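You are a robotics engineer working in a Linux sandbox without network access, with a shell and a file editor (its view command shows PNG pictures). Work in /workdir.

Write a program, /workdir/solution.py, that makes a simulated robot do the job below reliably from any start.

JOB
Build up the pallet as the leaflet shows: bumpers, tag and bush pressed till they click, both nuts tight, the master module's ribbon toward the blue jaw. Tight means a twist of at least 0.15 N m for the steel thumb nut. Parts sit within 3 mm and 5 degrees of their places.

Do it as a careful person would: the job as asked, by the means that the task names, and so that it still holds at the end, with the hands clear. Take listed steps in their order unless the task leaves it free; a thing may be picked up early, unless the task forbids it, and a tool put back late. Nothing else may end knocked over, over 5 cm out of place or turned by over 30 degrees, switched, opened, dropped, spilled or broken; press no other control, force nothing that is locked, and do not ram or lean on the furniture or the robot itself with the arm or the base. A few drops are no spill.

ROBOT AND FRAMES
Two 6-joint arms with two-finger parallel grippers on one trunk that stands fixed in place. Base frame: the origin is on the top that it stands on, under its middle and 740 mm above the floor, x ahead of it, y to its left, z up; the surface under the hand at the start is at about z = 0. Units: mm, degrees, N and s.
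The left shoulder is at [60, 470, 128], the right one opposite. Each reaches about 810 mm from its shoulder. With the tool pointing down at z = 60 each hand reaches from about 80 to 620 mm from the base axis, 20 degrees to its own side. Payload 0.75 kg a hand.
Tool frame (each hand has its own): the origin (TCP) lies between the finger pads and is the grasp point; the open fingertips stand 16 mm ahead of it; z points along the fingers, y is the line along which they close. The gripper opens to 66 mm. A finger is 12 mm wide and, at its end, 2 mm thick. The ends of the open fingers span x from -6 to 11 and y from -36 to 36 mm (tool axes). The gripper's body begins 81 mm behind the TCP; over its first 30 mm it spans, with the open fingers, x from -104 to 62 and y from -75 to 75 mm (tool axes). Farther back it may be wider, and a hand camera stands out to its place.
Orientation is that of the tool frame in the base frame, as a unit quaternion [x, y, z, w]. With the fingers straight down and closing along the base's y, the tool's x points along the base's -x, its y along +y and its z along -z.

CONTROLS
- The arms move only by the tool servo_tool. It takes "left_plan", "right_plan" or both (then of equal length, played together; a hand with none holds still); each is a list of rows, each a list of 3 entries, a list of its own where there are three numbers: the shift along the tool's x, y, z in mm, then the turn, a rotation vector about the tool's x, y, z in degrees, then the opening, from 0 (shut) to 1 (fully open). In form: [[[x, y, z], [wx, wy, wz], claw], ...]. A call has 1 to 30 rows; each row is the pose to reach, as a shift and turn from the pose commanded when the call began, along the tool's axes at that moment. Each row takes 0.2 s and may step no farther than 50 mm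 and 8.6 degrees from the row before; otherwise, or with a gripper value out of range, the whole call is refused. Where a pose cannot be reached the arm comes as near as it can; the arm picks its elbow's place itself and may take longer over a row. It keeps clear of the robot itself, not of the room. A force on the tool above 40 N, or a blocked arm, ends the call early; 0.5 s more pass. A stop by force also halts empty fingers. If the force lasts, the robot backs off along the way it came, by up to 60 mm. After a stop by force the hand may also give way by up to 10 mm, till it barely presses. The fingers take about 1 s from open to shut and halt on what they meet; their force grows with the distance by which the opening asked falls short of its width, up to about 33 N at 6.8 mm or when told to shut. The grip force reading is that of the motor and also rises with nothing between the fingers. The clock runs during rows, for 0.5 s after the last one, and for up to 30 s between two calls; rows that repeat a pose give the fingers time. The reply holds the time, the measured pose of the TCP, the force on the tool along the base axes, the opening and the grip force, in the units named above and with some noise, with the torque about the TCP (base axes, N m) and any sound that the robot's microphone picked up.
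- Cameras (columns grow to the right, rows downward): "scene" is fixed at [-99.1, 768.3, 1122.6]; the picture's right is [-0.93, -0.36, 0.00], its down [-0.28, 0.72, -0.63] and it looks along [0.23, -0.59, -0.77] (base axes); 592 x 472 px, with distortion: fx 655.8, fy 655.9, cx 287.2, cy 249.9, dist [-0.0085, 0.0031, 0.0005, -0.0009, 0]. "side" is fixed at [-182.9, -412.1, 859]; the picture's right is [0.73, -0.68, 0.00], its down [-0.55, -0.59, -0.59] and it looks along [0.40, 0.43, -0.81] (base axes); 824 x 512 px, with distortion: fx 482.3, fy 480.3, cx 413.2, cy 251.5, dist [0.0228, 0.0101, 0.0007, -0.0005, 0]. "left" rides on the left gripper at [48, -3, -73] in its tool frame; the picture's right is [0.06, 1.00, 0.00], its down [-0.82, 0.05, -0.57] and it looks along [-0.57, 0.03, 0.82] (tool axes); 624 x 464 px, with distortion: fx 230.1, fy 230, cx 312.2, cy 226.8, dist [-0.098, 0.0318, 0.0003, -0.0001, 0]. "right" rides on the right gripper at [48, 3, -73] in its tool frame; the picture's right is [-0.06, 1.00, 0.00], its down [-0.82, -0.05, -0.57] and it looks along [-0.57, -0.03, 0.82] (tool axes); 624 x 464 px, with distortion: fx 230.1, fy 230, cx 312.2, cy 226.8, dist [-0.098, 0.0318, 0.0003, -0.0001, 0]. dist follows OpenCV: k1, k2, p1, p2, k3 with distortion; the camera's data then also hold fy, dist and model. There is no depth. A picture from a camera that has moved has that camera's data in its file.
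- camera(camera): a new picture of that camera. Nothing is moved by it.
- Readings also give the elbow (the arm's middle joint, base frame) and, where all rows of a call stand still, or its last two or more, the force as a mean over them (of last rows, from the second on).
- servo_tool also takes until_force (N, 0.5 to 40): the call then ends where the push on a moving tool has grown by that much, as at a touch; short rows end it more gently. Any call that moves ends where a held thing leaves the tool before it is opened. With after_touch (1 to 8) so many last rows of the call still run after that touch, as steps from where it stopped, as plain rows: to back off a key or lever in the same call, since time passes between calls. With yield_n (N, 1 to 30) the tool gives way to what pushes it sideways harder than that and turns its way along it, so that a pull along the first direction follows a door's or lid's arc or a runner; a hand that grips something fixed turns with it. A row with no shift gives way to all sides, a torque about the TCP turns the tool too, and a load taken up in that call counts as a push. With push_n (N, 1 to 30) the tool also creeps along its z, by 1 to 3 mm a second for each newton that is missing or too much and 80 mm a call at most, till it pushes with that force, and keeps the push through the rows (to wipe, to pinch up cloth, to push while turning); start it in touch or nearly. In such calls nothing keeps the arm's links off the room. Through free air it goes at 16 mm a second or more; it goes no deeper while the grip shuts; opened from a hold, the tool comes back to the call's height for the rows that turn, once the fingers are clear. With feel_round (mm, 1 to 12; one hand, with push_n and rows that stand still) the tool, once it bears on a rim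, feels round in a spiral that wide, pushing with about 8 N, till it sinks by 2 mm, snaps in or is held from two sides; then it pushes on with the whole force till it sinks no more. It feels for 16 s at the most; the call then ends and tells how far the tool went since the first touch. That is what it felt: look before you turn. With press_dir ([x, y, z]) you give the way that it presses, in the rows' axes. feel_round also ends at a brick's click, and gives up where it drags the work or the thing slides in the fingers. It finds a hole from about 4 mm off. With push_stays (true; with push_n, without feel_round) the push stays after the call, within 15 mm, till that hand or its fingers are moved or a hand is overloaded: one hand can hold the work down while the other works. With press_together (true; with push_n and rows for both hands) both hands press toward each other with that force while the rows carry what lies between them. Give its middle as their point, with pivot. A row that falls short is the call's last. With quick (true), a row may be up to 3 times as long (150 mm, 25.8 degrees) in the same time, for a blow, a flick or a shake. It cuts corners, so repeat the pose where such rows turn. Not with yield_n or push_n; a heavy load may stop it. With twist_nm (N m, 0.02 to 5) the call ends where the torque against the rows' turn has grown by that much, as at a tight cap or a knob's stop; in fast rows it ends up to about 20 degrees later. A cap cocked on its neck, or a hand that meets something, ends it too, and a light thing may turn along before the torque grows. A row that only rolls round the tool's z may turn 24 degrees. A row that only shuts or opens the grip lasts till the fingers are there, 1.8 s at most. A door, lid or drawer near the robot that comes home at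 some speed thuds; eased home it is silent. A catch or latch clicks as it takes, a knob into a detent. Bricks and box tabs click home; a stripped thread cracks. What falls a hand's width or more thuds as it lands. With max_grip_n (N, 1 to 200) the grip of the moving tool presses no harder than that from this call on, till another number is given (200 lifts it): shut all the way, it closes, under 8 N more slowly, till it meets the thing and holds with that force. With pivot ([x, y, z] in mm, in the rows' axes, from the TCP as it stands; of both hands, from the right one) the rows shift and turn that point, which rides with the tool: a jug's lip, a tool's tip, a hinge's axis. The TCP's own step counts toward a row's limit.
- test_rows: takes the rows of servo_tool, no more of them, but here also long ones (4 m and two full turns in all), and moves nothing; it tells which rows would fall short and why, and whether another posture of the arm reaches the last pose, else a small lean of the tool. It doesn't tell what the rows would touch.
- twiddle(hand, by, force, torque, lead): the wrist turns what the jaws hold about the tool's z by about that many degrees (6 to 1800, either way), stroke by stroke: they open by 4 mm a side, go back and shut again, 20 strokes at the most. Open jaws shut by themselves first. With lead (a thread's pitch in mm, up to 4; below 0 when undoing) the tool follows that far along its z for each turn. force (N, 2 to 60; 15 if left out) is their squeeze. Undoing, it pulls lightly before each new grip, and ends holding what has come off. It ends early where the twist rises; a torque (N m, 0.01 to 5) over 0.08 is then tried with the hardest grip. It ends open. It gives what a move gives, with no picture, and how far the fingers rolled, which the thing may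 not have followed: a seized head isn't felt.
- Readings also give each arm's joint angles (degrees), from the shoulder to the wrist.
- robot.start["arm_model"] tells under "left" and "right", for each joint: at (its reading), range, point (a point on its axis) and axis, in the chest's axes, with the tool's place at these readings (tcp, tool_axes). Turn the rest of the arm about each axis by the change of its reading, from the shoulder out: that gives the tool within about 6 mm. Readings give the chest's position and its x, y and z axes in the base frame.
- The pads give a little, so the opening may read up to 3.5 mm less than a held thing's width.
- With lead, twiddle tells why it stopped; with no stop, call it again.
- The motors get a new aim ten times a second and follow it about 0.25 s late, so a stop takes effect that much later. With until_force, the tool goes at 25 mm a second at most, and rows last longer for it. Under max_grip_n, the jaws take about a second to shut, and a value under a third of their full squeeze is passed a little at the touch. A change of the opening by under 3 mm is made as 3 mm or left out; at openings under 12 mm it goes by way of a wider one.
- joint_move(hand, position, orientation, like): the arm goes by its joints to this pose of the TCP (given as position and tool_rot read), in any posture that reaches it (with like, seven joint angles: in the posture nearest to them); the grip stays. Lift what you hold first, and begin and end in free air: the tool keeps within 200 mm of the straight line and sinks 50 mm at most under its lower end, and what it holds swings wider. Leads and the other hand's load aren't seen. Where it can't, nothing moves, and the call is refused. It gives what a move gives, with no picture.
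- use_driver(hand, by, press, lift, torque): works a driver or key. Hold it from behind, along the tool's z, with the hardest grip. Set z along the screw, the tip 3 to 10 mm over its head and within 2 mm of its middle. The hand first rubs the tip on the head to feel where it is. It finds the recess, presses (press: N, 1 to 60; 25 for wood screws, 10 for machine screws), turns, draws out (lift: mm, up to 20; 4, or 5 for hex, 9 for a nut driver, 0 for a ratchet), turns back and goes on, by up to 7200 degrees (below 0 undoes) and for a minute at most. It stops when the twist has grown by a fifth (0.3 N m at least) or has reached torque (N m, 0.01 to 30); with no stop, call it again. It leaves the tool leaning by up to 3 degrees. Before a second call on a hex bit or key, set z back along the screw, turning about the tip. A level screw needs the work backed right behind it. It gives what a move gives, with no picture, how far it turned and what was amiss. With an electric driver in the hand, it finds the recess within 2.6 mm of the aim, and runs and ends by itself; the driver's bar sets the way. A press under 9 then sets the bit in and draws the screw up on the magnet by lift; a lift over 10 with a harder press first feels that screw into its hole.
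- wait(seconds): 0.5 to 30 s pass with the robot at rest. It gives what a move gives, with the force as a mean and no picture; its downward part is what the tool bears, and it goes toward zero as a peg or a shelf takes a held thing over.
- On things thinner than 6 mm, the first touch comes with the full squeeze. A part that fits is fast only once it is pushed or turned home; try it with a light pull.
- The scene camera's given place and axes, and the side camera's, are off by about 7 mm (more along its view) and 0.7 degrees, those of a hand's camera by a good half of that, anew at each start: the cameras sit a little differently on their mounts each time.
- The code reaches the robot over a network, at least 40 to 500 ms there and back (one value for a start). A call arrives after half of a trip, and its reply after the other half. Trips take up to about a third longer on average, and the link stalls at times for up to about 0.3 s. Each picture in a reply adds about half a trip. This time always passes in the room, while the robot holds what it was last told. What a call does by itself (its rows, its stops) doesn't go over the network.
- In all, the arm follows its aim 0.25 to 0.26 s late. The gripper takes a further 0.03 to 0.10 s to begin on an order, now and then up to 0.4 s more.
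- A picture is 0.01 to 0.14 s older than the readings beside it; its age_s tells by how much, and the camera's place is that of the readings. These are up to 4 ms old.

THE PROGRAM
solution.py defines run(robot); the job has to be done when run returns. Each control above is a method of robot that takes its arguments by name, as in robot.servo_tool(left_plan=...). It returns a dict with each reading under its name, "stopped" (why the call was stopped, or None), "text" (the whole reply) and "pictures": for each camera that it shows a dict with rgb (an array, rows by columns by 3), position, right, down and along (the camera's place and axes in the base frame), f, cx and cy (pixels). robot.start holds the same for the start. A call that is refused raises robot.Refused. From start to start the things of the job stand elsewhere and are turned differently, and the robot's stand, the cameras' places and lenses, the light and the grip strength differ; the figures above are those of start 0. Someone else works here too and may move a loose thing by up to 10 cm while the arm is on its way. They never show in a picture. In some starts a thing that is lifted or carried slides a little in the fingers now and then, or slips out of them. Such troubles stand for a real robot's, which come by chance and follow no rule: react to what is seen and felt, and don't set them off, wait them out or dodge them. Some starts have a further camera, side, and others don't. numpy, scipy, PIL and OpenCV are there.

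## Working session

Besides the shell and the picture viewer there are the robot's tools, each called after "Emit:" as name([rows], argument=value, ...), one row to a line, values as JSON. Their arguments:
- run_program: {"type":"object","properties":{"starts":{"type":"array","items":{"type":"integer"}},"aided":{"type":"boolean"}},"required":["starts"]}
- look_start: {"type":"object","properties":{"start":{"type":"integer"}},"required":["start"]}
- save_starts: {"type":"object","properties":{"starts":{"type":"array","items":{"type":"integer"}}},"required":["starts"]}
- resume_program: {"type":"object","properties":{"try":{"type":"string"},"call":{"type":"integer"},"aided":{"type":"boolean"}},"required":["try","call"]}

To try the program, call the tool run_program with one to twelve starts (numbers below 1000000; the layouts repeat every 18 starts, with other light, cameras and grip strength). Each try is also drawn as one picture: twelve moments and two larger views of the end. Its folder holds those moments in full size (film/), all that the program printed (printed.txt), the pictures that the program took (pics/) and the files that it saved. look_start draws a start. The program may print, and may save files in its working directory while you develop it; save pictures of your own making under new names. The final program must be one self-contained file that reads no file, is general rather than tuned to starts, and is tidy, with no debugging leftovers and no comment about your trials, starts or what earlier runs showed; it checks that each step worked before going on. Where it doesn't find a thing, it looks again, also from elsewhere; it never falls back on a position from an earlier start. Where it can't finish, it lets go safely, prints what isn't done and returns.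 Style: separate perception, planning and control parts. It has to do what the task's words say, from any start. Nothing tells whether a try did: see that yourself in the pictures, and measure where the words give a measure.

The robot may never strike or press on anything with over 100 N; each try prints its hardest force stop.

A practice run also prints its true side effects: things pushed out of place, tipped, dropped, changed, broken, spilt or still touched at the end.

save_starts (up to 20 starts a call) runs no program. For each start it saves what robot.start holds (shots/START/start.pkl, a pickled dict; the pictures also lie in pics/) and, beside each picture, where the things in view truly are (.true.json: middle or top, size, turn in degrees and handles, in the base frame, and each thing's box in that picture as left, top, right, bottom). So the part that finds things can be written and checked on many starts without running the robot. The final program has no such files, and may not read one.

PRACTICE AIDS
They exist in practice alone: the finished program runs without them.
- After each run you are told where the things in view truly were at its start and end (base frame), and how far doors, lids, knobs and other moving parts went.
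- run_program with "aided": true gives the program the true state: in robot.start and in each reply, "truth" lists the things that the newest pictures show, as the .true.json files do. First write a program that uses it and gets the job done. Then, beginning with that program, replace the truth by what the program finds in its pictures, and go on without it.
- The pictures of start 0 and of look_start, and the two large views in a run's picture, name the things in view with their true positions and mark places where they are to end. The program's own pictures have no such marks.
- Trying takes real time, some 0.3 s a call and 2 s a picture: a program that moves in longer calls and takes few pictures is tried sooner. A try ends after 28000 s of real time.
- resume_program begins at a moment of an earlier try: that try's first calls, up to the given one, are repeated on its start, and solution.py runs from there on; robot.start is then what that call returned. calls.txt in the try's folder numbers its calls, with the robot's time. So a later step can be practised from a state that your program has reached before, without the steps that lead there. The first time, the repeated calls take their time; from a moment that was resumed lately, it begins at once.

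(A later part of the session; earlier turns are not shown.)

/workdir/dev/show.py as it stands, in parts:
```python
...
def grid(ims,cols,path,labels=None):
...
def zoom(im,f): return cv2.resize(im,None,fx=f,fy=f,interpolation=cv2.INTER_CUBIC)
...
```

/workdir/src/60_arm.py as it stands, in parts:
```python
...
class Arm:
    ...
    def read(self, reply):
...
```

```bash
cd /workdir; cat dev/load.py dev/show.py dev/ba.py; cat runs/007_start0/printed.txt | cut -c1-170 | head -100
```

```text
import glob,pickle,sys,os,json,time
for f in sorted(glob.glob('/workdir/src/[0-8]*.py')): exec(compile(open(f).read(),f,'exec'))
exec(open('/workdir/dev/show.py').read())
np.set_printoptions(precision=2,suppress=True,linewidth=200)
def draw(pic,outs,f=2,crop=None):
    im=zoom(pic.rgb,f).copy()
    for o in outs:
        if not o.count: continue
        off,w=o.matches(np.zeros(o.count),0.8)
        for p,ww in zip(o.pixels,w):
            cv2.circle(im,tuple(np.round(((p+.5)*f-.5)*8).astype(int)),6,(0,255,0) if ww>.4 else (255,0,0),-1,cv2.LINE_AA,3)
    if crop is not None: im=im[int(crop[1]*f):int(crop[3]*f),int(crop[0]*f):int(crop[2]*f)]
    return im
import cv2,numpy as np
def grid(ims,cols,path,labels=None):
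    h=max(i.shape[0] for i in ims); w=max(i.shape[1] for i in ims)
    rows=(len(ims)+cols-1)//cols
    G=np.zeros((rows*h,cols*w,3),np.uint8)
    for k,i in enumerate(ims):
        if i.ndim==2: i=np.dstack([i]*3)
        y,x=(k//cols)*h,(k%cols)*w
        G[y:y+i.shape[0],x:x+i.shape[1]]=i
        if labels is not None: cv2.putText(G,str(labels[k]),(x+4,y+16),0,0.5,(255,0,255),1,cv2.LINE_AA)
    cv2.imwrite(path,G[:,:,::-1])
def zoom(im,f): return cv2.resize(im,None,fx=f,fy=f,interpolation=cv2.INTER_CUBIC)
COL=[(0,0,220),(220,0,0),(0,150,0),(200,0,200),(0,150,150),(120,120,0)]
def plot(series,w=260,h=220,title='',line=True):
    im=np.full((h,w,3),255,np.uint8)
    series=[(np.arange(len(s)),np.asarray(s,float)) if not isinstance(s,tuple) else (np.asarray(s[0],float),np.asarray(s[1],float)) for s in series]
    X=np.concatenate([s[0] for s in series]); Y=np.concatenate([s[1] for s in series])
    x0,x1,y0,y1=X.min(),X.max()+1e-9,Y.min(),Y.max()+1e-9
    f=lambda x,y:(int(35+(x-x0)/(x1-x0)*(w-42)),int(h-16-(y-y0)/(y1-y0)*(h-32)))
    st=10**np.floor(np.log10((y1-y0)/2)); st*= 5 if (y1-y0)/st>14 else (2 if (y1-y0)/st>7 else 1)
    for y in np.arange(np.ceil(y0/st),y1/st)*st:
        cv2.line(im,f(x0,y),f(x1,y),(215,215,215)); cv2.putText(im,f'{y:.3g}',(0,f(x0,y)[1]+4),0,.35,(0,0,0))
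    cv2.putText(im,f'{x0:.3g}',(30,h-3),0,.35,(0,0,0)); cv2.putText(im,f'{x1:.3g}',(w-35,h-3),0,.35,(0,0,0)); cv2.putText(im,title,(40,11),0,.4,(0,0,0))
    for k,(x,y) in enumerate(series):
        P=[f(a,b) for a,b in zip(x,y)]
        if line: cv2.polylines(im,[np.array(P)],False,COL[k%6],1,cv2.LINE_AA)
        for p in P: cv2.circle(im,p,2,COL[k%6],-1)
    return im
def bundle(items,params,sig,poses,priors,iters,build,verbose=True,sb=0.15):
    """items: list of (picture, pose_index, fn(shapes)->(shape, local pose, others)); params dict; poses: list of camera<-object poses; priors: list of (pose, info) or None"""
    names=list(params); x0=np.array([params[k] for k in names],float); x=x0.copy(); n=len(x)
    for reach,width in iters:
        N=n+1+6*len(poses); H=np.zeros((N,N)); g=np.zeros(N); outs=[]; tot=cnt=0
        S=build(dict(zip(names,x))); Sd=[build(dict(zip(names,x+1e-4*np.eye(n)[k]))) for k in range(n)]
        for pic,pi,fn in items:
            shape,loc,others=fn(S,poses[pi]); T=poses[pi]@loc
            o=Outline(pic,shape,T,others,reach); outs.append(o)
            if o.count<3: continue
            off,w=o.matches(np.zeros(o.count),width)
            J=np.zeros((o.count,n+7)); eye=inverse(T)[:3,3]
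            for k in range(n):
                sh2,loc2,_=fn(Sd[k],poses[pi])
                P=sh2.edge_points(eye,2.5/pic.focal[0])[0]
                if len(P)==len(o.keep): J[:,k]=((pic.project(carry(poses[pi]@loc2,P[o.keep]))-o.pixels)*o.normals).sum(1)/1e-4
            idx=np.clip(np.round(off/o.STEP).astype(int)+o.half,0,2*o.half)
            J[:,n]=-np.sign(o.slope[np.arange(o.count),idx].sum(1))*0   # bias toward the dark side
            J[:,n+1:]=o.jacobian@twist_map(inverse(loc))
            cols=np.r_[np.arange(n+1),n+1+6*pi+np.arange(6)]
            tot+=(w*off**2).sum(); cnt+=w.sum(); w=w/0.25**2
            h=J.T@(w[:,None]*J); b=J.T@(w*off)
            G=(o.numbers[:,None]==np.unique(o.numbers)[None])*w[:,None]; A=J.T@G; d=G.sum(0)+1/sb**2
            h-=(A/d)@A.T; b-=(A/d)@(G.T@off)
            H[np.ix_(cols,cols)]+=h; g[cols]+=b
        sg=np.array([sig.get(k,sig['*']) for k in names])
        H[np.arange(n),np.arange(n)]+=1/sg**2; g[:n]+=(x0-x)/sg**2; H[n,n]+=1
        for i,pr in enumerate(priors):
            c=slice(n+1+6*i,n+7+6*i)
            if pr is None: H[c,c]+=np.eye(6)*1e-3
            else: H[c,c]+=pr[1]; g[c]+=pr[1]@twist_between(poses[i],pr[0])
        d=np.linalg.solve(H,g); x+=d[:n]
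        for i in range(len(poses)): poses[i]=nudged(poses[i],d[n+1+6*i:n+7+6*i])
        if verbose: print(f'rms {np.sqrt(tot/cnt):.3f} n {cnt:.0f}',end='; ')
    sd=np.sqrt(np.diag(np.linalg.inv(H)))
    if verbose: print('\n'+', '.join(f'{k}={v:.2f}±{s:.2f}' for k,v,s in zip(names,x,sd)))
    return dict(zip(names,x)),poses,outs
found pallet 0.9399140355339294 311
left pallet support 0.81 n 440 surprise 1.2 [-0.31 -0.9   0.42 -0.32 -0.21 -0.01]
left pallet support 0.90 n 359 surprise 1.1 [-0.31  0.1  -0.29 -0.02 -0.12 -0.13]
left pallet support 0.87 n 370 surprise 2.4 [ 0.19  0.64 -0.78  0.09 -0.18  0.22]
left pallet support 0.95 n 313 surprise 0.7 [-0.12  0.06  0.14  0.08 -0.05 -0.05]
left [ 1.31  0.84 -0.58 -5.97 -2.   -0.19 -0.12  0.36 -2.58 -2.77  2.53  0.    0.17 -0.  ] [287.82   4.77 -89.34]
left 0 0 [0.17 0.39 1.03] [0.17 0.18 0.13] bias [ 0.01 -1.07 -0.16 -0.31  0.01 -0.13]
left 0 1 [ 0.3  -0.29  0.07] [-0.06 -0.15 -0.3 ] bias [ 0.03 -1.08 -0.16 -0.31 -0.07  0.13]
left 0 2 [-0.44  1.5  -2.28] [ 0.12  0.37 -0.23] bias [-0.07 -1.08  0.1  -0.31 -0.16  0.13]
left 0 3 [-0.52  0.88  2.75] [0.17 0.13 0.1 ] bias [-0.13 -1.3   0.08 -0.16  0.13  0.13]
left 0 4 [ 0.67 -1.31 -0.31] [ 0.02 -0.26  0.18] bias [-0.11 -1.21  0.08 -0.16 -0.04  0.04]
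left 0 5 [1.26 0.34 1.06] [-0.33 -0.15 -0.23] bias [-0.11 -1.21 -0.03 -0.16  0.08  0.29]
left 0 6 [ 0.13 -0.3   1.38] [ 0.01 -0.27  0.24] bias [-0.08 -1.21 -0.03 -0.22  0.08  0.16]
left 1 0 [ 0.94 -0.5   1.43] [ 0.11 -0.25 -0.42] bias [-0.07 -1.06 -0.25 -0.31  0.16  0.21]
left 1 1 [-0.88 -0.54 -1.54] [0.21 0.21 0.1 ] bias [-0.07 -1.06 -0.1  -0.1   0.16  0.11]
left 1 2 [ 0.46 -0.01  2.2 ] [ 0.16 -0.15  0.14] bias [-0.07 -1.22 -0.13 -0.1   0.16 -0.02]
left 1 3 [ 0.01  1.02 -2.13] [-0.47  0.15  0.04] bias [-0.07 -1.04 -0.16 -0.1   0.16 -0.02]
left 1 4 [-0.64  0.1  -1.12] [-0.17 -0.02  0.08] bias [-0.07 -1.   -0.16 -0.19  0.16 -0.02]
left 1 5 [ 0.81 -2.45  2.57] [ 0.4  -0.46 -0.15] bias [-0.   -1.   -0.5  -0.27  0.16 -0.02]
left 1 6 [-1.72  1.67  0.33] [-0.06  0.17 -0.19] bias [ 0.03 -1.28 -0.04 -0.27  0.09  0.13]
left 2 0 [ 0.32 -1.34 -0.8 ] [-0.11 -0.1   0.23] bias [ 0.01 -0.99 -0.38 -0.19  0.16  0.1 ]
left 2 1 [ 0.52 -1.51  0.7 ] [ 0.11 -0.07 -0.14] bias [ 0.03 -0.85 -0.73 -0.21  0.27  0.1 ]
left 2 2 [-0.27  0.04  0.41] [ 0.32  0.17 -0.06] bias [-0.02 -1.01 -0.51 -0.21  0.05  0.1 ]
left 2 3 [-0.48 -1.01 -2.23] [-0.21  0.04  0.24] bias [ 0.06 -0.72 -0.7  -0.21  0.05  0.1 ]
left 2 4 [0.6  0.69 0.8 ] [-0.32  0.01 -0.12] bias [ 0.02 -0.64 -0.96 -0.21  0.44  0.1 ]
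left 2 5 [-0.98 -1.05  1.44] [0.46 0.09 0.39] bias [ 0.06 -0.82 -0.84 -0.21  0.23 -0.17]
left 2 6 [-0.07  1.66 -0.27] [-0.41 -0.07 -0.33] bias [ 0.06 -0.85 -0.74 -0.37  0.41  0.1 ]
left 3 0 [ 0.75  1.06 -1.05] [-0.37 -0.19 -0.27] bias [-0.01 -1.18  0.05 -0.24 -0.12  0.14]
left 3 1 [1.07 1.26 0.87] [-0.08 -0.21 -0.01] bias [-0.01 -1.31  0.05 -0.41 -0.07  0.14]
left 3 2 [ 0.34 -1.45 -0.69] [0.06 0.15 0.04] bias [-0.04 -1.09 -0.2  -0.29 -0.07  0.14]
left 3 3 [-0.03 -1.02  0.53] [ 0.08 -0.11  0.05] bias [ 0.02 -1.05 -0.36 -0.29 -0.07  0.14]
left 3 4 [-0.16  1.06  0.12] [-0.08 -0.07 -0.04] bias [ 0.02 -1.05 -0.19 -0.29 -0.07  0.14]
left 3 5 [ 0.96 -0.25 -0.44] [ 0.09 -0.23 -0.08] bias [ 0.02 -1.05 -0.17 -0.29 -0.07  0.14]
left 3 6 [ 0.86 -1.14  1.79] [ 0.32 -0.24 -0.09] bias [ 0.03 -1.05 -0.17 -0.39 -0.12  0.25]
found pallet 0.9434687493295212 383
right pallet support 0.89 n 432 surprise 1.4 [ 0.43 -0.05  0.92 -0.2  -0.02 -0.03]
right pallet support 0.87 n 364 surprise 2.1 [ 0.43  0.42 -0.43 -0.29  0.02 -0.07]
right pallet support 0.88 n 340 surprise 1.8 [-0.21  0.39 -0.15 -0.13 -0.15  0.19]
right pallet support 0.93 n 376 surprise 0.8 [ 0.04  0.22  0.21  0.09 -0.02 -0.03]
right [-1.63  0.15 -0.05  2.27  2.07  4.12 -0.26  0.08 -1.08 -3.52  0.2  -0.17  0.15  0.3 ] [275.12  -0.66 -91.05]
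right 0 0 [-0.27 -1.22 -4.33] [0.28 0.05 0.18] bias [ 0.1  -0.45 -0.16 -0.55 -0.16  0.25]
right 0 1 [ 0.03 -0.61  4.08] [-0.33 -0.09 -0.11] bias [ 0.1  -0.84 -0.09 -0.55 -0.06  0.25]
right 0 2 [ 1.12  1.95 -2.85] [ 0.03  0.04 -0.21] bias [ 0.07 -0.41 -0.39 -0.55 -0.06  0.25]
right 0 3 [-0.61 -1.5   2.61] [-0.04  0.03 -0.24] bias [ 0.06 -0.75 -0.2  -0.55 -0.06  0.07]
right 0 4 [ 0.67  1.36 -2.13] [ 0.23 -0.02  0.19] bias [ 0.06 -0.36 -0.54 -0.55  0.05  0.2 ]
right 0 5 [ 0.03 -0.25  1.9 ] [-0.16 -0.03  0.02] bias [ 0.06 -0.54 -0.51 -0.55  0.09  0.22]
right 0 6 [ 0.03 -0.13 -2.14] [ 0.18 -0.01 -0.13] bias [ 0.06 -0.38 -0.47 -0.55  0.09  0.22]
right 1 0 [ 0.08 -2.07 -1.53] [0.09 0.01 0.07] bias [ 0.13 -0.23 -0.49 -0.49  0.23  0.44]
right 1 1 [ 0.57 -1.28  0.9 ] [ 0.28  0.02 -0.32] bias [ 0.06 -0.25 -0.57 -0.49  0.53  0.44]
right 1 2 [ 0.52 -1.09 -3.36] [ 0.01 -0.05 -0.42] bias [ 0.   -0.25 -0.1  -0.49  0.07  0.1 ]
right 1 3 [-0.65 -0.   -0.03] [ 0.12 -0.03  0.11] bias [ 0.06 -0.25 -0.13 -0.49  0.16  0.24]
right 1 4 [ 0.72 -0.38 -2.5 ] [0.3  0.02 0.15] bias [ 0.01 -0.   -0.19 -0.49  0.19  0.3 ]
right 1 5 [0.17 1.11 7.05] [-0.95 -0.26 -0.08] bias [ 0.05 -0.59 -0.19 -0.49  0.19  0.3 ]
right 1 6 [ 0.44  0.12 -2.24] [ 0.05 -0.05 -0.3 ] bias [ 0.05 -0.45 -0.12 -0.49  0.02  0.3 ]
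right 2 0 [-0.42 -0.07 -4.16] [ 0.07  0.31 -0.25] bias [ 0.02 -0.51 -0.16 -0.43  0.18 -0.07]
right 2 1 [0.97 2.03 3.  ] [-0.29 -0.49  0.28] bias [ 0.02 -0.59 -0.46 -0.43  0.15  0.15]
right 2 2 [-0.72 -0.84 -2.47] [ 0.55  0.43 -0.11] bias [ 0.02 -0.3  -0.6  -0.43  0.5   0.18]
right 2 3 [-0.58  0.65  3.06] [-0.1 -0.2 -0.2] bias [ 0.1  -0.47 -0.74 -0.47  0.66  0.18]
right 2 4 [-0.1  -1.14 -3.31] [ 0.04  0.09 -0.14] bias [ 0.06 -0.45 -0.31 -0.47  0.28  0.18]
right 2 5 [-0.09  0.25 -1.79] [-0.18  0.18 -0.11] bias [ 0.01 -0.45 -0.25 -0.47  0.13  0.  ]
right 2 6 [-0.07  1.13  5.17] [-0.42 -0.61 -0.08] bias [ 0.06 -0.86 -0.25 -0.47  0.04  0.  ]
right 3 0 [ 0.51  0.95 -3.9 ] [ 0.05  0.68 -0.33] bias [-0.02 -0.25 -0.56 -0.47  0.38  0.02]
right 3 1 [0.05 0.5  2.83] [-0.17 -0.67  0.21] bias [-0.02 -0.62 -0.33 -0.47  0.04  0.15]
right 3 2 [-0.19  0.77 -2.32] [-0.05  0.41 -0.07] bias [-0.02 -0.25 -0.62 -0.47  0.24  0.15]
right 3 3 [-1.24  0.56  1.84] [-0.06 -0.5  -0.29] bias [ 0.1  -0.55 -0.37 -0.47 -0.06  0.15]
right 3 4 [ 1.16 -0.47 -1.53] [0.26 0.58 0.16] bias [ 0.04 -0.2  -0.75 -0.47  0.41  0.15]
right 3 5 [-0.29 -0.1   3.07] [-0.29 -0.42 -0.17] bias [-0.   -0.57 -0.56 -0.47  0.26 -0.05]
right 3 6 [ 1.1  -0.35 -2.77] [0.2  0.27 0.22] bias [-0.06 -0.3  -0.62 -0.47  0.26  0.08]
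```

View /workdir/start0/pics/000_scene.png

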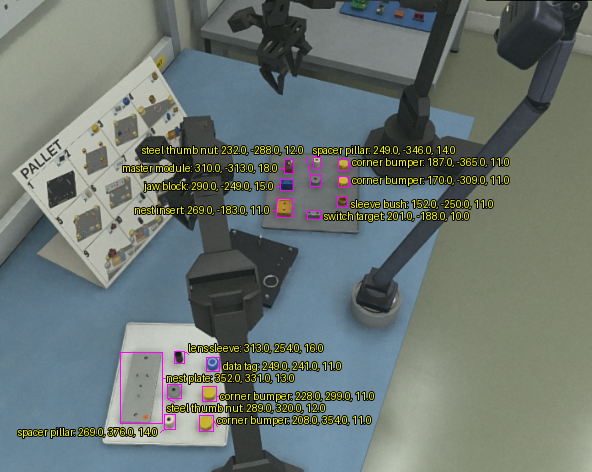

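```bash
cd /workdir; cat > /tmp/a.py <<'E'
exec(open('dev/load.py').read())
L=pickle.load(open('runs/007_start0/log.pkl','rb'))
for k,(h,q0,a0,q1,a1,qg) in enumerate(L['mv']):
    if k%7==0: print()
    print(h[0],' | '.join('%5.2f %5.2f %5.2f'%((a1-a0)[j],(q1-q0)[j],(q1-a1)[j]) for j in range(6)))
E
python3 /tmp/a.py; tail -5 runs/007_start0/calls.txt | cut -c1-600
```

```text
l  0.43  0.16 -0.14 |  0.03  0.03 -1.05 |  0.10  0.14 -0.25 | -0.18 -0.34 -0.22 | -0.21 -0.41  0.14 |  0.66  0.71 -0.01
l -0.35 -0.17  0.04 |  0.00  0.07 -0.99 |  0.00  0.37  0.11 |  0.38  0.36 -0.24 |  0.63 -0.01 -0.50 | -0.71 -0.36  0.33
l  0.43  0.06 -0.33 | -2.44 -0.38  1.08 | -1.19 -0.40  0.90 | -0.38 -0.04  0.10 |  0.09  0.54 -0.04 |  0.00 -0.25  0.08
l  0.06  0.11 -0.28 |  2.67  0.45 -1.15 |  0.00 -0.11  0.79 | -0.15 -0.28 -0.03 | -0.84 -0.66  0.14 |  0.45  0.12 -0.25
l -0.35 -0.03  0.04 | -2.54 -0.16  1.23 |  0.96 -0.01 -0.18 |  0.00 -0.31 -0.34 |  0.72  0.40 -0.17 |  0.09  0.48  0.14
l  0.00  0.04  0.08 |  0.00 -0.16  1.07 |  0.11  0.20 -0.10 |  0.38  0.29 -0.43 | -0.66 -0.27  0.23 | -0.70 -0.52  0.31
l -0.03 -0.05  0.06 |  2.45  0.49 -0.89 |  0.00  0.12  0.02 |  0.00  0.28 -0.15 |  0.55  0.47  0.15 |  0.57  0.15 -0.11

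l  0.00  0.02  0.07 |  0.03  0.10 -0.96 |  0.14  0.41 -0.14 |  0.09  0.43 -0.19 |  0.00 -0.30  0.12 | -0.75 -0.58  0.26
l  0.00 -0.04  0.03 | -2.73 -0.27  1.51 | -1.11 -0.25  0.72 | -0.59 -0.32  0.08 |  0.55  0.33 -0.10 |  0.56 -0.02 -0.32
l  0.32  0.05 -0.24 |  2.89  0.48 -0.90 |  1.00  0.00 -0.28 |  0.00 -0.16 -0.08 |  0.00  0.21  0.11 |  0.12  0.18 -0.26
l  0.00  0.09 -0.15 | -2.92 -0.20  1.81 |  0.03  0.16 -0.14 |  0.38  0.05 -0.41 | -0.55 -0.29  0.36 |  0.00  0.04 -0.22
l -0.33 -0.01  0.18 | -0.04 -0.07  1.78 | -0.97 -0.60  0.22 |  0.09  0.01 -0.49 |  0.00 -0.07  0.30 |  0.00  0.22 -0.00
l -0.07 -0.06  0.19 |  0.00 -0.41  1.38 |  1.31  1.15  0.07 |  0.08  0.22 -0.35 |  0.55  0.02 -0.24 | -0.45 -0.05  0.39
l -0.03 -0.06  0.16 |  3.02  0.64 -1.00 | -1.44 -0.65  0.85 |  0.00  0.09 -0.26 |  0.00 -0.01 -0.24 | -0.15 -0.42  0.12

l -0.33 -0.05  0.20 | -2.94 -0.17  1.95 |  0.35 -0.00 -0.98 |  0.32  0.11 -0.40 | -0.13 -0.03  0.57 |  0.40  0.29  0.04
l -0.03 -0.12  0.10 | -0.14 -0.44  1.65 |  0.35  0.81 -0.51 |  0.00  0.31 -0.09 | -0.11 -0.47  0.21 | -0.45 -0.27  0.22
l  0.39  0.20 -0.08 |  2.84  0.64 -0.55 | -1.18 -0.59  0.07 | -0.36 -0.33 -0.06 |  0.77  0.39 -0.17 |  0.00 -0.02  0.19
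l -0.41 -0.17  0.16 | -2.97 -0.29  2.13 |  1.15 -0.08 -1.16 |  0.00 -0.07 -0.13 |  0.00  0.47  0.30 |  0.45  0.21 -0.05
l  0.36  0.10 -0.10 | -0.08 -0.38  1.83 |  0.25  0.53 -0.89 |  0.38  0.39 -0.12 | -0.93 -0.84  0.39 | -0.45 -0.49 -0.09
l -0.37 -0.04  0.22 |  2.86  0.21 -0.82 | -1.08 -0.04  0.16 | -0.38 -0.50 -0.24 |  0.76  0.56  0.19 |  0.73  0.78 -0.03
l  0.00 -0.19  0.03 |  0.03  0.07 -0.78 | -0.10 -0.09  0.16 |  0.54  0.64 -0.14 | -0.74 -0.73  0.20 | -0.72 -0.86 -0.17

l  0.00 -0.08  0.05 | -2.51 -0.32  1.08 |  0.00  0.12  0.07 |  0.25  0.07 -0.66 | -0.11 -0.09  0.21 | -0.29 -0.37  0.35
l  0.33  0.04 -0.24 |  2.55  0.50 -0.97 | -0.94 -0.48  0.52 |  0.17  0.42 -0.41 |  0.00 -0.04  0.17 |  0.00 -0.15  0.20
l  0.03  0.13 -0.14 | -2.64 -0.24  1.43 |  1.18  0.14 -0.52 | -0.50 -0.26 -0.17 |  0.00  0.00  0.17 |  0.45  0.21 -0.04
l -0.39 -0.08  0.17 | -0.05 -0.24  1.24 |  0.15  0.46 -0.21 |  0.00 -0.01 -0.18 |  0.00 -0.07  0.11 |  0.00  0.01 -0.03
l  0.00 -0.02  0.15 |  2.42  0.21 -0.98 | -1.10 -0.22  0.67 |  0.00 -0.11 -0.29 |  0.00 -0.19 -0.08 |  0.00  0.06  0.03
l  0.00  0.03  0.18 | -2.42 -0.14  1.30 |  0.00 -0.22  0.45 |  0.38  0.06 -0.61 |  0.50  0.14 -0.44 | -0.45  0.01  0.49
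l  0.00  0.01  0.19 |  2.42  0.05 -1.07 |  0.92  0.42 -0.05 |  0.10  0.34 -0.37 |  0.00  0.15 -0.29 | -0.10 -0.21  0.39

r  0.04  0.06 -0.07 | -2.70 -0.80  1.56 | -1.32 -0.40  0.82 |  0.00 -0.15 -0.48 |  0.86  0.59 -0.32 | -0.42 -0.19  0.38
r  0.00 -0.05 -0.13 |  2.93  1.18 -0.19 | -0.07 -0.52  0.36 |  0.00  0.13 -0.35 | -0.65 -0.30  0.03 |  0.00 -0.20  0.18
r  0.03  0.03 -0.13 | -2.97 -1.11  1.67 |  1.27  0.70 -0.22 |  0.00 -0.01 -0.36 |  0.55  0.34 -0.18 |  0.45  0.01 -0.26
r  0.00  0.01 -0.11 |  2.87  1.06 -0.15 | -1.16 -0.76  0.19 |  0.00 -0.04 -0.40 | -0.55 -0.02  0.35 |  0.18  0.45  0.01
r  0.00 -0.00 -0.12 | -2.93 -0.83  1.95 |  1.32  0.54 -0.59 |  0.00 -0.01 -0.42 | -0.11 -0.10  0.35 | -0.59 -0.16  0.43
r  0.00  0.00 -0.12 |  2.72  0.50 -0.27 | -1.01  0.01  0.42 |  0.00  0.01 -0.40 |  0.00 -0.16  0.19 |  0.00 -0.16  0.27
r  0.00  0.05 -0.06 | -2.70 -0.30  2.13 | -0.04 -0.51 -0.05 |  0.00  0.12 -0.28 |  0.51  0.46  0.14 |  0.43  0.04 -0.11

r  0.40 -0.00 -0.15 |  0.19  0.23 -0.21 | -1.54 -0.87  0.30 |  0.00 -0.03 -0.34 |  0.84  0.84  0.36 |  0.00 -0.39  0.23
r  0.07  0.02 -0.20 |  0.00  0.03 -0.18 |  1.07  0.77  0.00 |  0.00 -0.01 -0.35 | -0.85 -1.08  0.12 |  0.45 -0.08 -0.30
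r  0.06  0.17 -0.09 |  0.00  0.04 -0.14 | -1.47 -0.71  0.76 |  0.00 -0.00 -0.35 |  1.01  0.78 -0.11 |  0.35  0.71  0.06
r -0.39 -0.16  0.13 |  0.00  0.30  0.16 |  1.03 -0.04 -0.32 |  0.00  0.01 -0.34 | -0.64 -0.07  0.46 | -0.60 -0.12  0.53
r  0.38  0.13 -0.11 | -2.99 -1.17  1.98 |  0.06  0.16 -0.22 |  0.00 -0.03 -0.38 |  0.00 -0.28  0.18 |  0.00 -0.10  0.43
r -0.37 -0.08  0.18 |  3.35  1.03 -0.34 | -1.00  0.02  0.80 |  0.00  0.01 -0.36 |  0.51 -0.03 -0.36 |  0.00 -0.30  0.14
r  0.00 -0.07  0.11 | -2.90 -0.27  2.30 | -0.07 -0.79  0.07 |  0.00 -0.10 -0.47 |  0.18  0.79  0.25 |  0.39  0.23 -0.02

r  0.00  0.03 -0.14 | -2.95 -0.49  2.12 | -1.10 -0.58  0.31 | -0.12 -0.23 -0.31 |  0.73  0.22 -0.16 |  0.24  0.62 -0.00
r  0.00  0.10 -0.04 |  2.76  0.50 -0.13 |  1.29  0.22 -0.76 |  0.00 -0.08 -0.39 |  0.00  0.51  0.35 | -0.67 -0.27  0.39
r -0.31  0.00  0.28 | -2.96 -0.64  2.19 |  0.14 -0.01 -0.90 |  0.38  0.10 -0.67 | -0.87 -0.25  0.98 |  0.00 -0.12  0.28
r -0.08 -0.16  0.20 |  2.85  0.26 -0.39 |  0.14  0.82 -0.23 |  0.00  0.08 -0.59 | -0.16 -0.77  0.37 |  0.00 -0.12  0.16
r  0.36 -0.04 -0.19 |  0.00  0.13 -0.26 | -1.42 -0.52  0.67 |  0.00  0.23 -0.35 |  0.93  0.32 -0.24 |  0.42 -0.06 -0.32
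r  0.06  0.16 -0.09 | -2.70 -0.74  1.70 | -0.06 -0.12  0.61 | -0.34 -0.32 -0.33 |  0.15  0.10 -0.30 |  0.18  0.27 -0.23
r -0.38 -0.40 -0.11 |  3.09  1.14 -0.26 |  0.00 -0.22  0.38 |  0.00 -0.09 -0.42 |  0.09  0.23 -0.15 |  0.00  0.12 -0.11

r  0.36  0.04 -0.21 | -3.25 -1.43  1.89 |  0.51  1.05 -0.33 |  0.00 -0.02 -0.57 | -0.35 -0.99  0.14 |  0.72  0.59 -0.04
r  0.00  0.01 -0.20 |  3.00  1.06 -0.05 | -1.21 -0.75  0.14 |  0.00  0.08 -0.49 |  0.89  0.77  0.02 | -0.59 -0.29  0.25
r  0.00  0.17 -0.03 | -2.99 -0.96  1.98 |  1.27  0.77 -0.37 | -0.35 -0.16 -0.30 | -0.75 -0.71  0.07 |  0.00 -0.01  0.24
r -0.45 -0.26  0.16 |  2.92  0.94  0.00 | -1.23 -0.90 -0.04 |  0.00 -0.12 -0.42 |  0.84  1.08  0.30 |  0.45  0.23  0.02
r  0.39  0.03 -0.20 | -2.98 -1.04  1.94 |  1.37  0.82 -0.58 |  0.38  0.37 -0.43 | -1.01 -0.87  0.44 | -0.45 -0.41  0.06
r  0.04 -0.02 -0.26 |  2.99  0.92 -0.14 | -1.18 -0.37  0.23 | -0.38 -0.37 -0.42 |  0.70  0.22 -0.03 |  0.65  0.48 -0.11
r  0.05  0.19 -0.12 | -2.89 -0.50  2.26 |  1.05 -0.20 -1.01 |  0.38  0.08 -0.72 |  0.00  0.53  0.50 | -0.58 -0.06  0.41
138 226.1 s camera
139 229.6 s servo_tool
140 229.7 s camera
141 236.4 s servo_tool
142 237.3 s servo_tool
```

```bash
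cd /workdir; cat > /tmp/a.py <<'E'
exec(open('dev/load.py').read())
L=pickle.load(open('runs/007_start0/log.pkl','rb'))
print(len(L['log']))
for t in L['truth']: print(t)
for h in ('left','right'):
    grid([e['pic']['rgb'] for e in L['log'] if e['side']==h],3,f'/tmp/{h}.png',range(9))
E
python3 /tmp/a.py
```

```text
18
{'name': 'switch target', 'centre': [201.0, -188.0, 10.0], 'size': [30.0, 14.0, 12.0], 'yaw': 17.0, 'tilt': 0, 'foot_top_z': [4.0, 16.0]}
{'name': 'spacer pillar', 'centre': [269.0, 376.0, 14.0], 'size': [18.0, 18.0, 20.0], 'yaw': -70.0, 'tilt': 0, 'foot_top_z': [4.0, 24.0]}
{'name': 'spacer pillar', 'centre': [249.0, -346.0, 14.0], 'size': [18.0, 18.0, 20.0], 'yaw': -73.0, 'tilt': 0, 'foot_top_z': [4.0, 24.0]}
{'name': 'nest plate', 'centre': [352.0, 331.0, 13.0], 'size': [142.0, 54.0, 17.0], 'yaw': -70.0, 'tilt': 0, 'foot_top_z': [4.0, 21.0]}
{'name': 'nest insert', 'centre': [269.0, -183.0, 11.0], 'size': [44.0, 32.0, 14.0], 'yaw': -73.0, 'tilt': 0, 'foot_top_z': [4.0, 18.0]}
{'name': 'jaw block', 'centre': [290.0, -249.0, 15.0], 'size': [15.0, 30.0, 21.0], 'yaw': -73.0, 'tilt': 0, 'foot_top_z': [4.0, 25.0]}
{'name': 'master module', 'centre': [310.0, -313.0, 18.0], 'size': [34.0, 22.0, 27.0], 'yaw': 107.0, 'tilt': 0, 'foot_top_z': [4.0, 31.0]}
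{'name': 'lens sleeve', 'centre': [313.0, 254.0, 16.0], 'size': [15.0, 15.0, 23.0], 'yaw': -70.0, 'tilt': 0, 'foot_top_z': [4.0, 27.0]}
{'name': 'corner bumper', 'centre': [208.0, 354.0, 11.0], 'size': [24.0, 24.0, 14.0], 'yaw': -70.0, 'tilt': 0, 'foot_top_z': [4.0, 18.0]}
{'name': 'corner bumper', 'centre': [187.0, -365.0, 11.0], 'size': [24.0, 24.0, 14.0], 'yaw': -73.0, 'tilt': 0, 'foot_top_z': [4.0, 18.0]}
{'name': 'corner bumper', 'centre': [228.0, 299.0, 11.0], 'size': [24.0, 24.0, 14.0], 'yaw': -70.0, 'tilt': 0, 'foot_top_z': [4.0, 18.0]}
{'name': 'corner bumper', 'centre': [170.0, -309.0, 11.0], 'size': [24.0, 24.0, 14.0], 'yaw': -73.0, 'tilt': 0, 'foot_top_z': [4.0, 18.0]}
{'name': 'steel thumb nut', 'centre': [289.0, 320.0, 12.0], 'size': [26.0, 26.0, 15.0], 'yaw': -70.0, 'tilt': 0, 'foot_top_z': [4.0, 19.0]}
{'name': 'steel thumb nut', 'centre': [232.0, -288.0, 12.0], 'size': [26.0, 26.0, 15.0], 'yaw': -73.0, 'tilt': 0, 'foot_top_z': [4.0, 19.0]}
{'name': 'data tag', 'centre': [249.0, 241.0, 11.0], 'size': [24.0, 24.0, 13.0], 'yaw': -70.0, 'tilt': 0, 'foot_top_z': [4.0, 17.0]}
{'name': 'sleeve bush', 'centre': [152.0, -250.0, 11.0], 'size': [22.0, 22.0, 14.0], 'yaw': -73.0, 'tilt': 0, 'foot_top_z': [4.0, 18.0]}
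```

View /tmp/left.png

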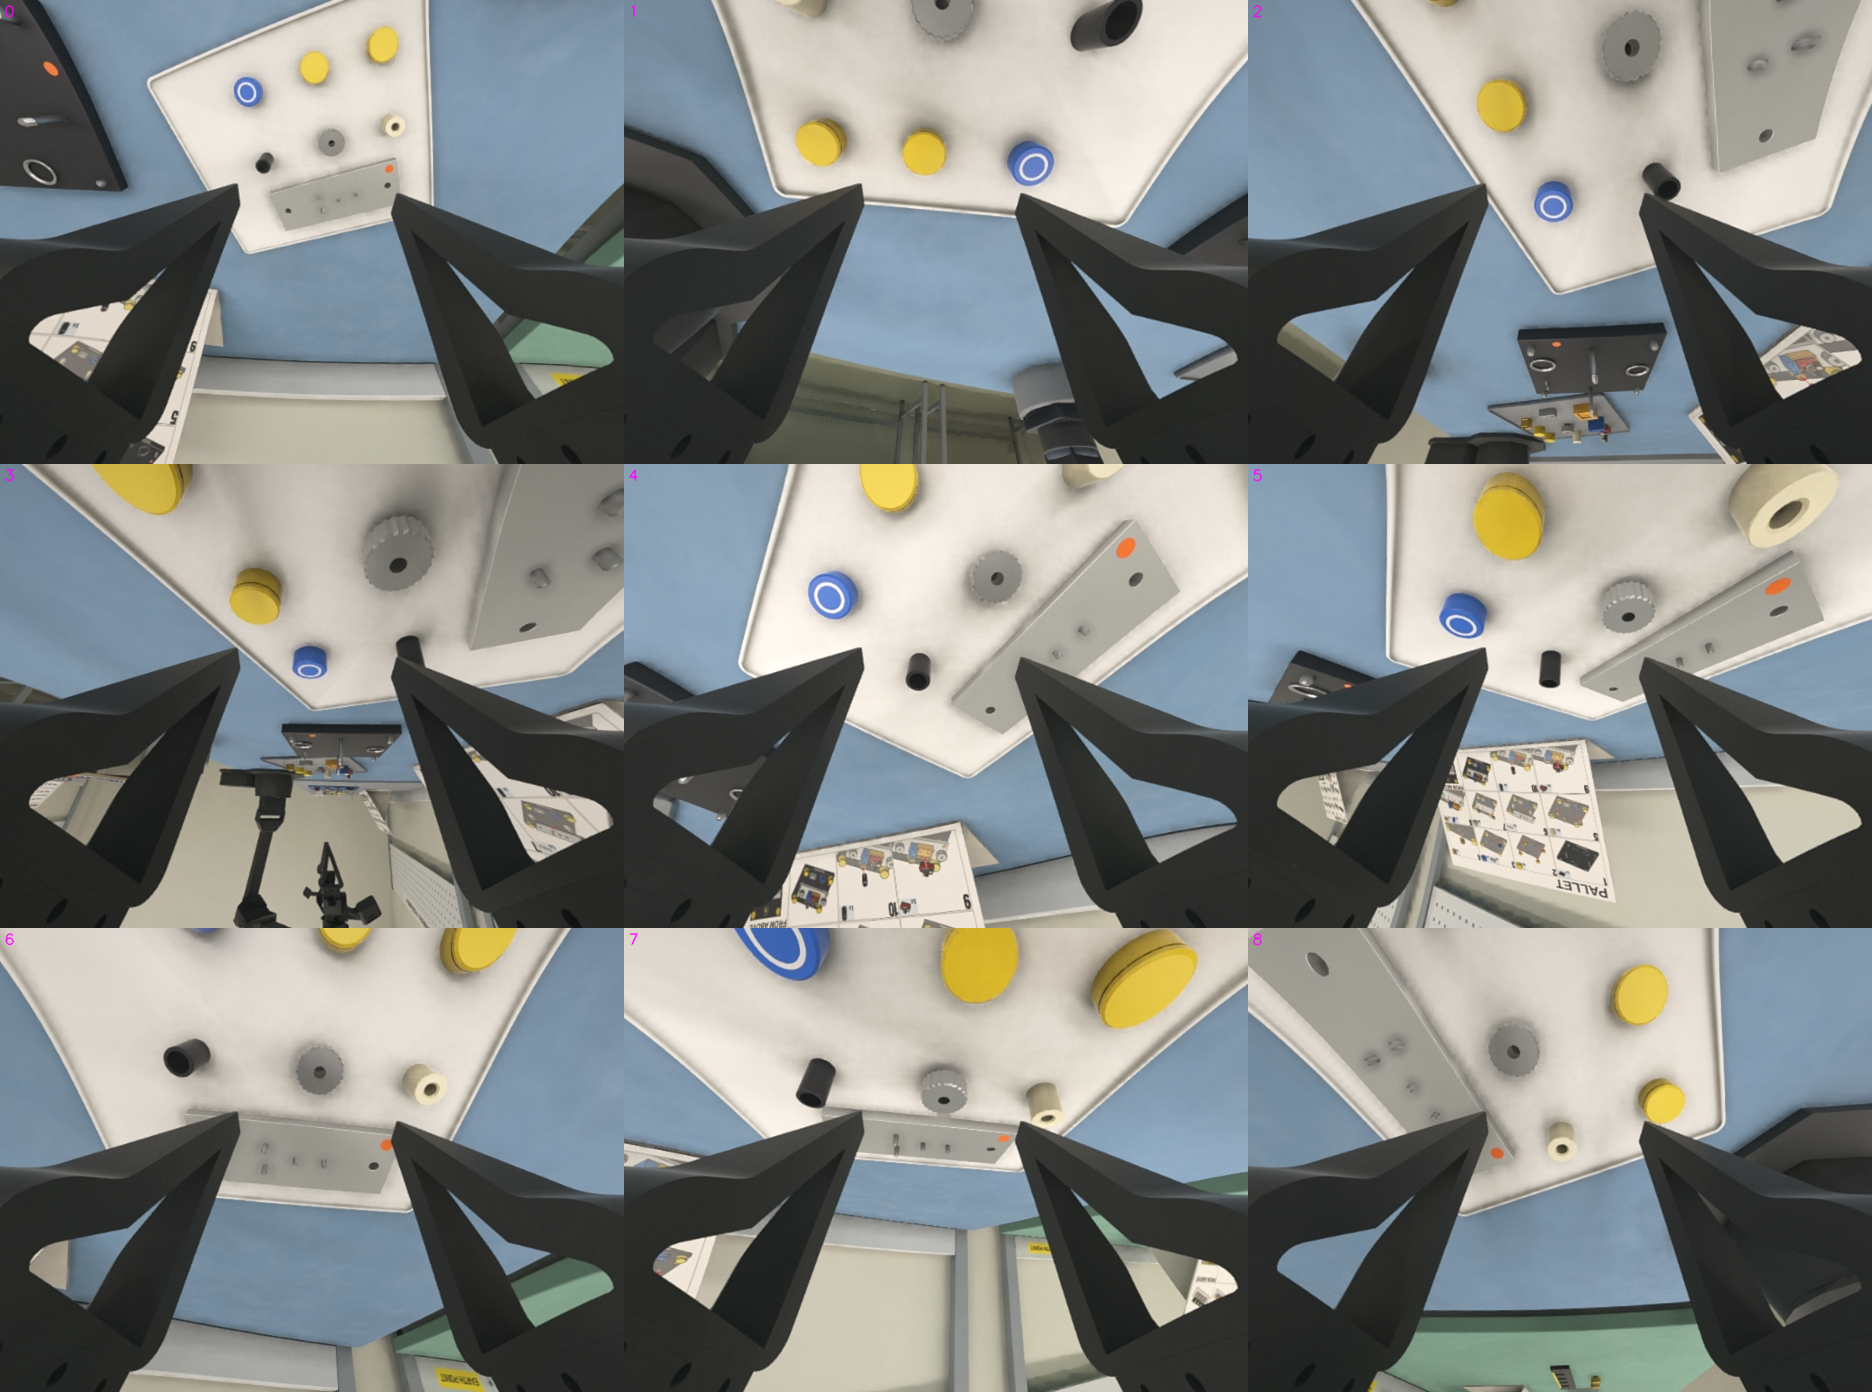

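View /tmp/right.png

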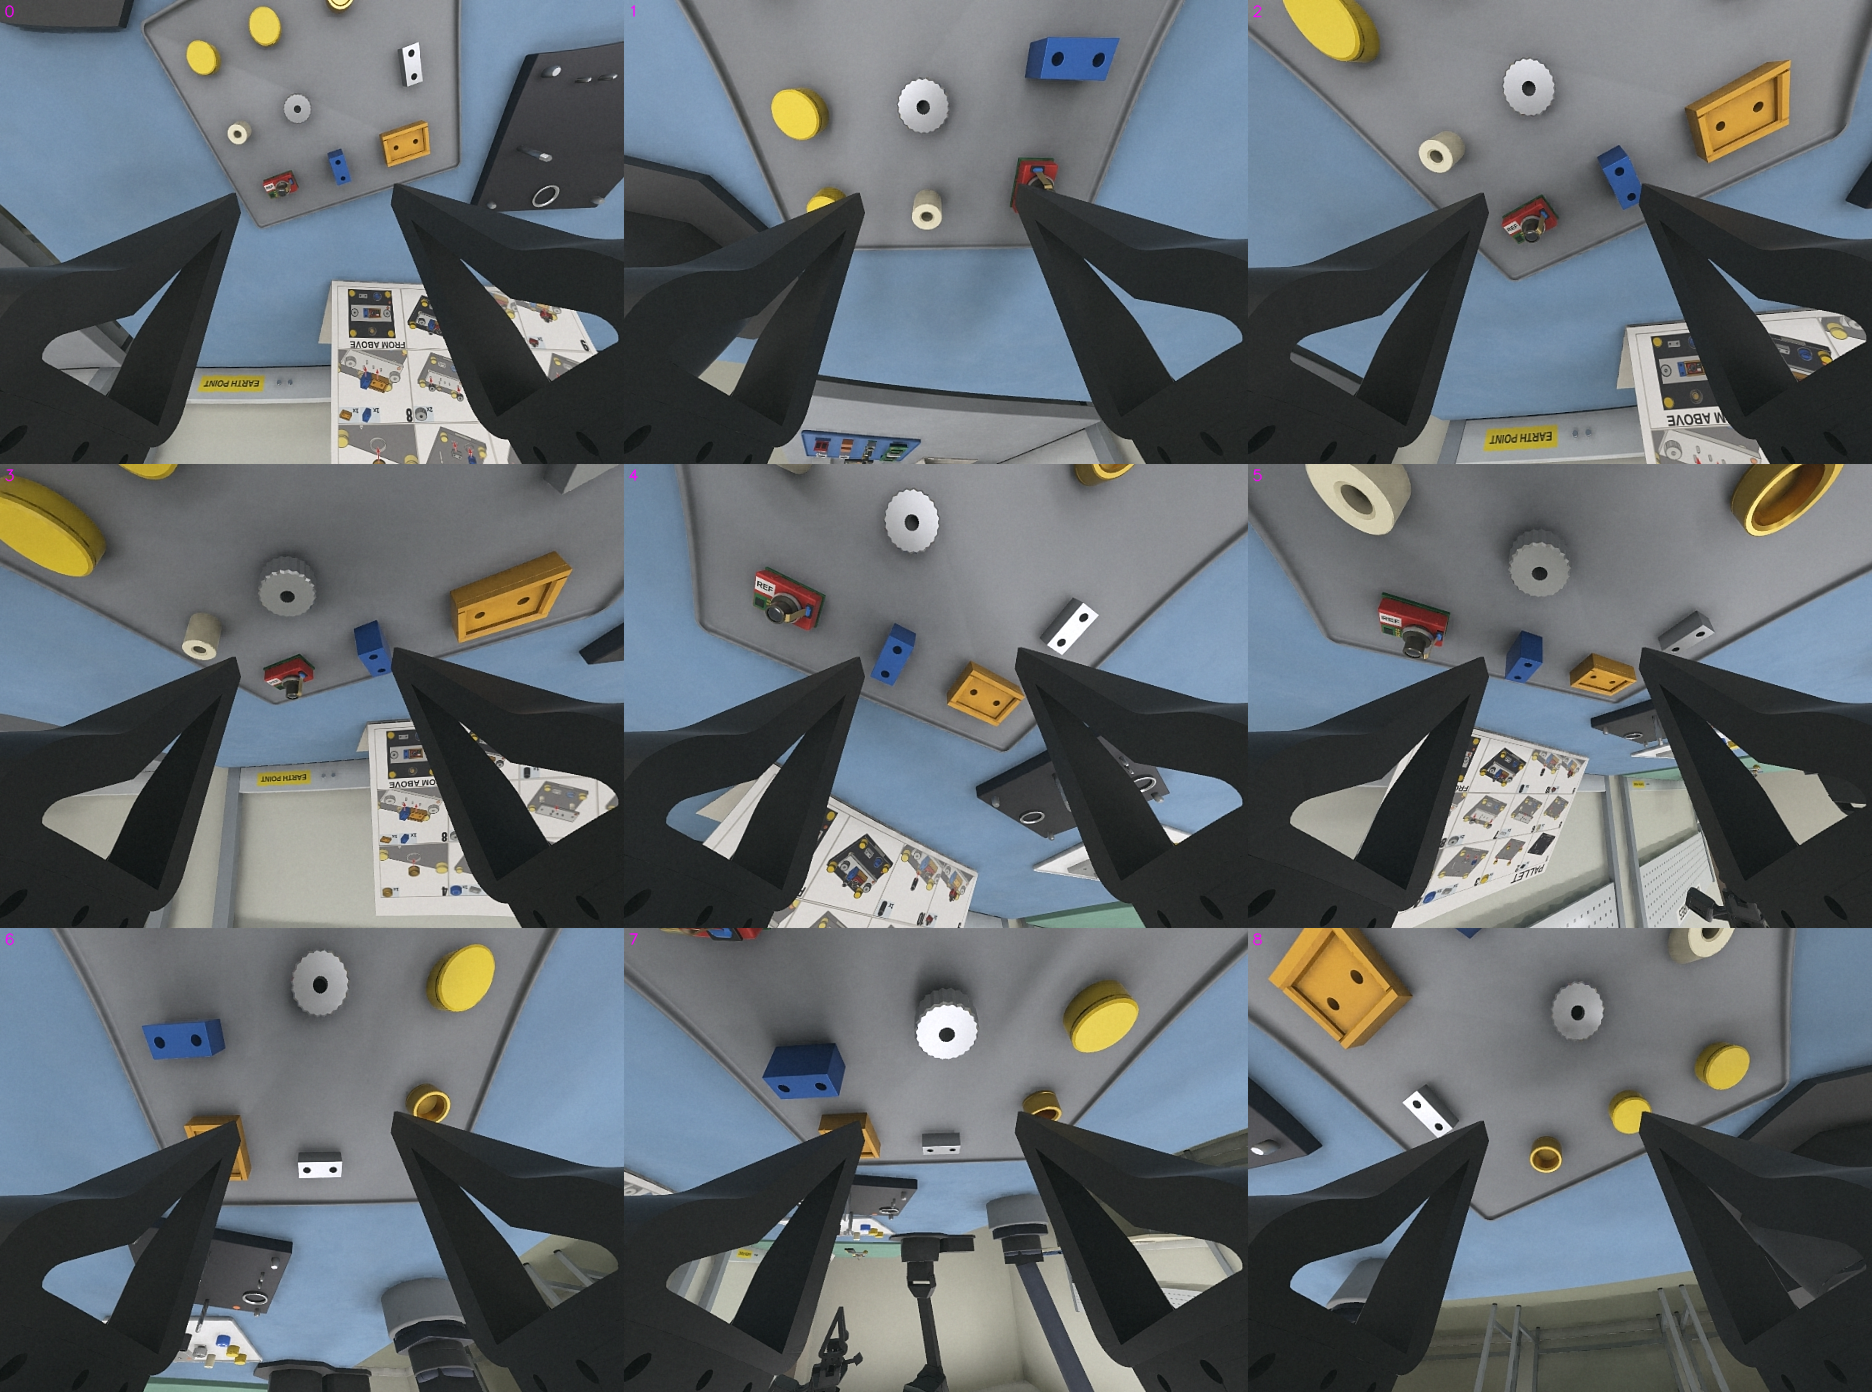

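```bash
cd /workdir; cat > /tmp/a.py <<'E'
exec(open('dev/load.py').read())
L=pickle.load(open('runs/007_start0/log.pkl','rb'))
R=[e['pic']['rgb'] for e in L['log'] if e['side']=='right']; F=[e['pic']['rgb'] for e in L['log'] if e['side']=='left']
def c(im,x,y,r=60): 
    p=np.pad(im,((r,r),(r,r),(0,0))); return zoom(p[y:y+2*r,x:x+2*r],200/r)
grid([c(R[4],167,135,50),c(R[5],165,160,50),c(R[2],490,110),c(R[3],510,133,70),c(R[8],90,55,75),c(R[5],540,30,70),c(R[7],322,95,45),c(R[7],476,85,45),c(F[3],397,88,45),c(F[5],535,40,70),c(F[5],215,150,35),c(F[8],140,150,70)],4,'/tmp/z.png')
E
python3 /tmp/a.py
```

```text
(no output)
```

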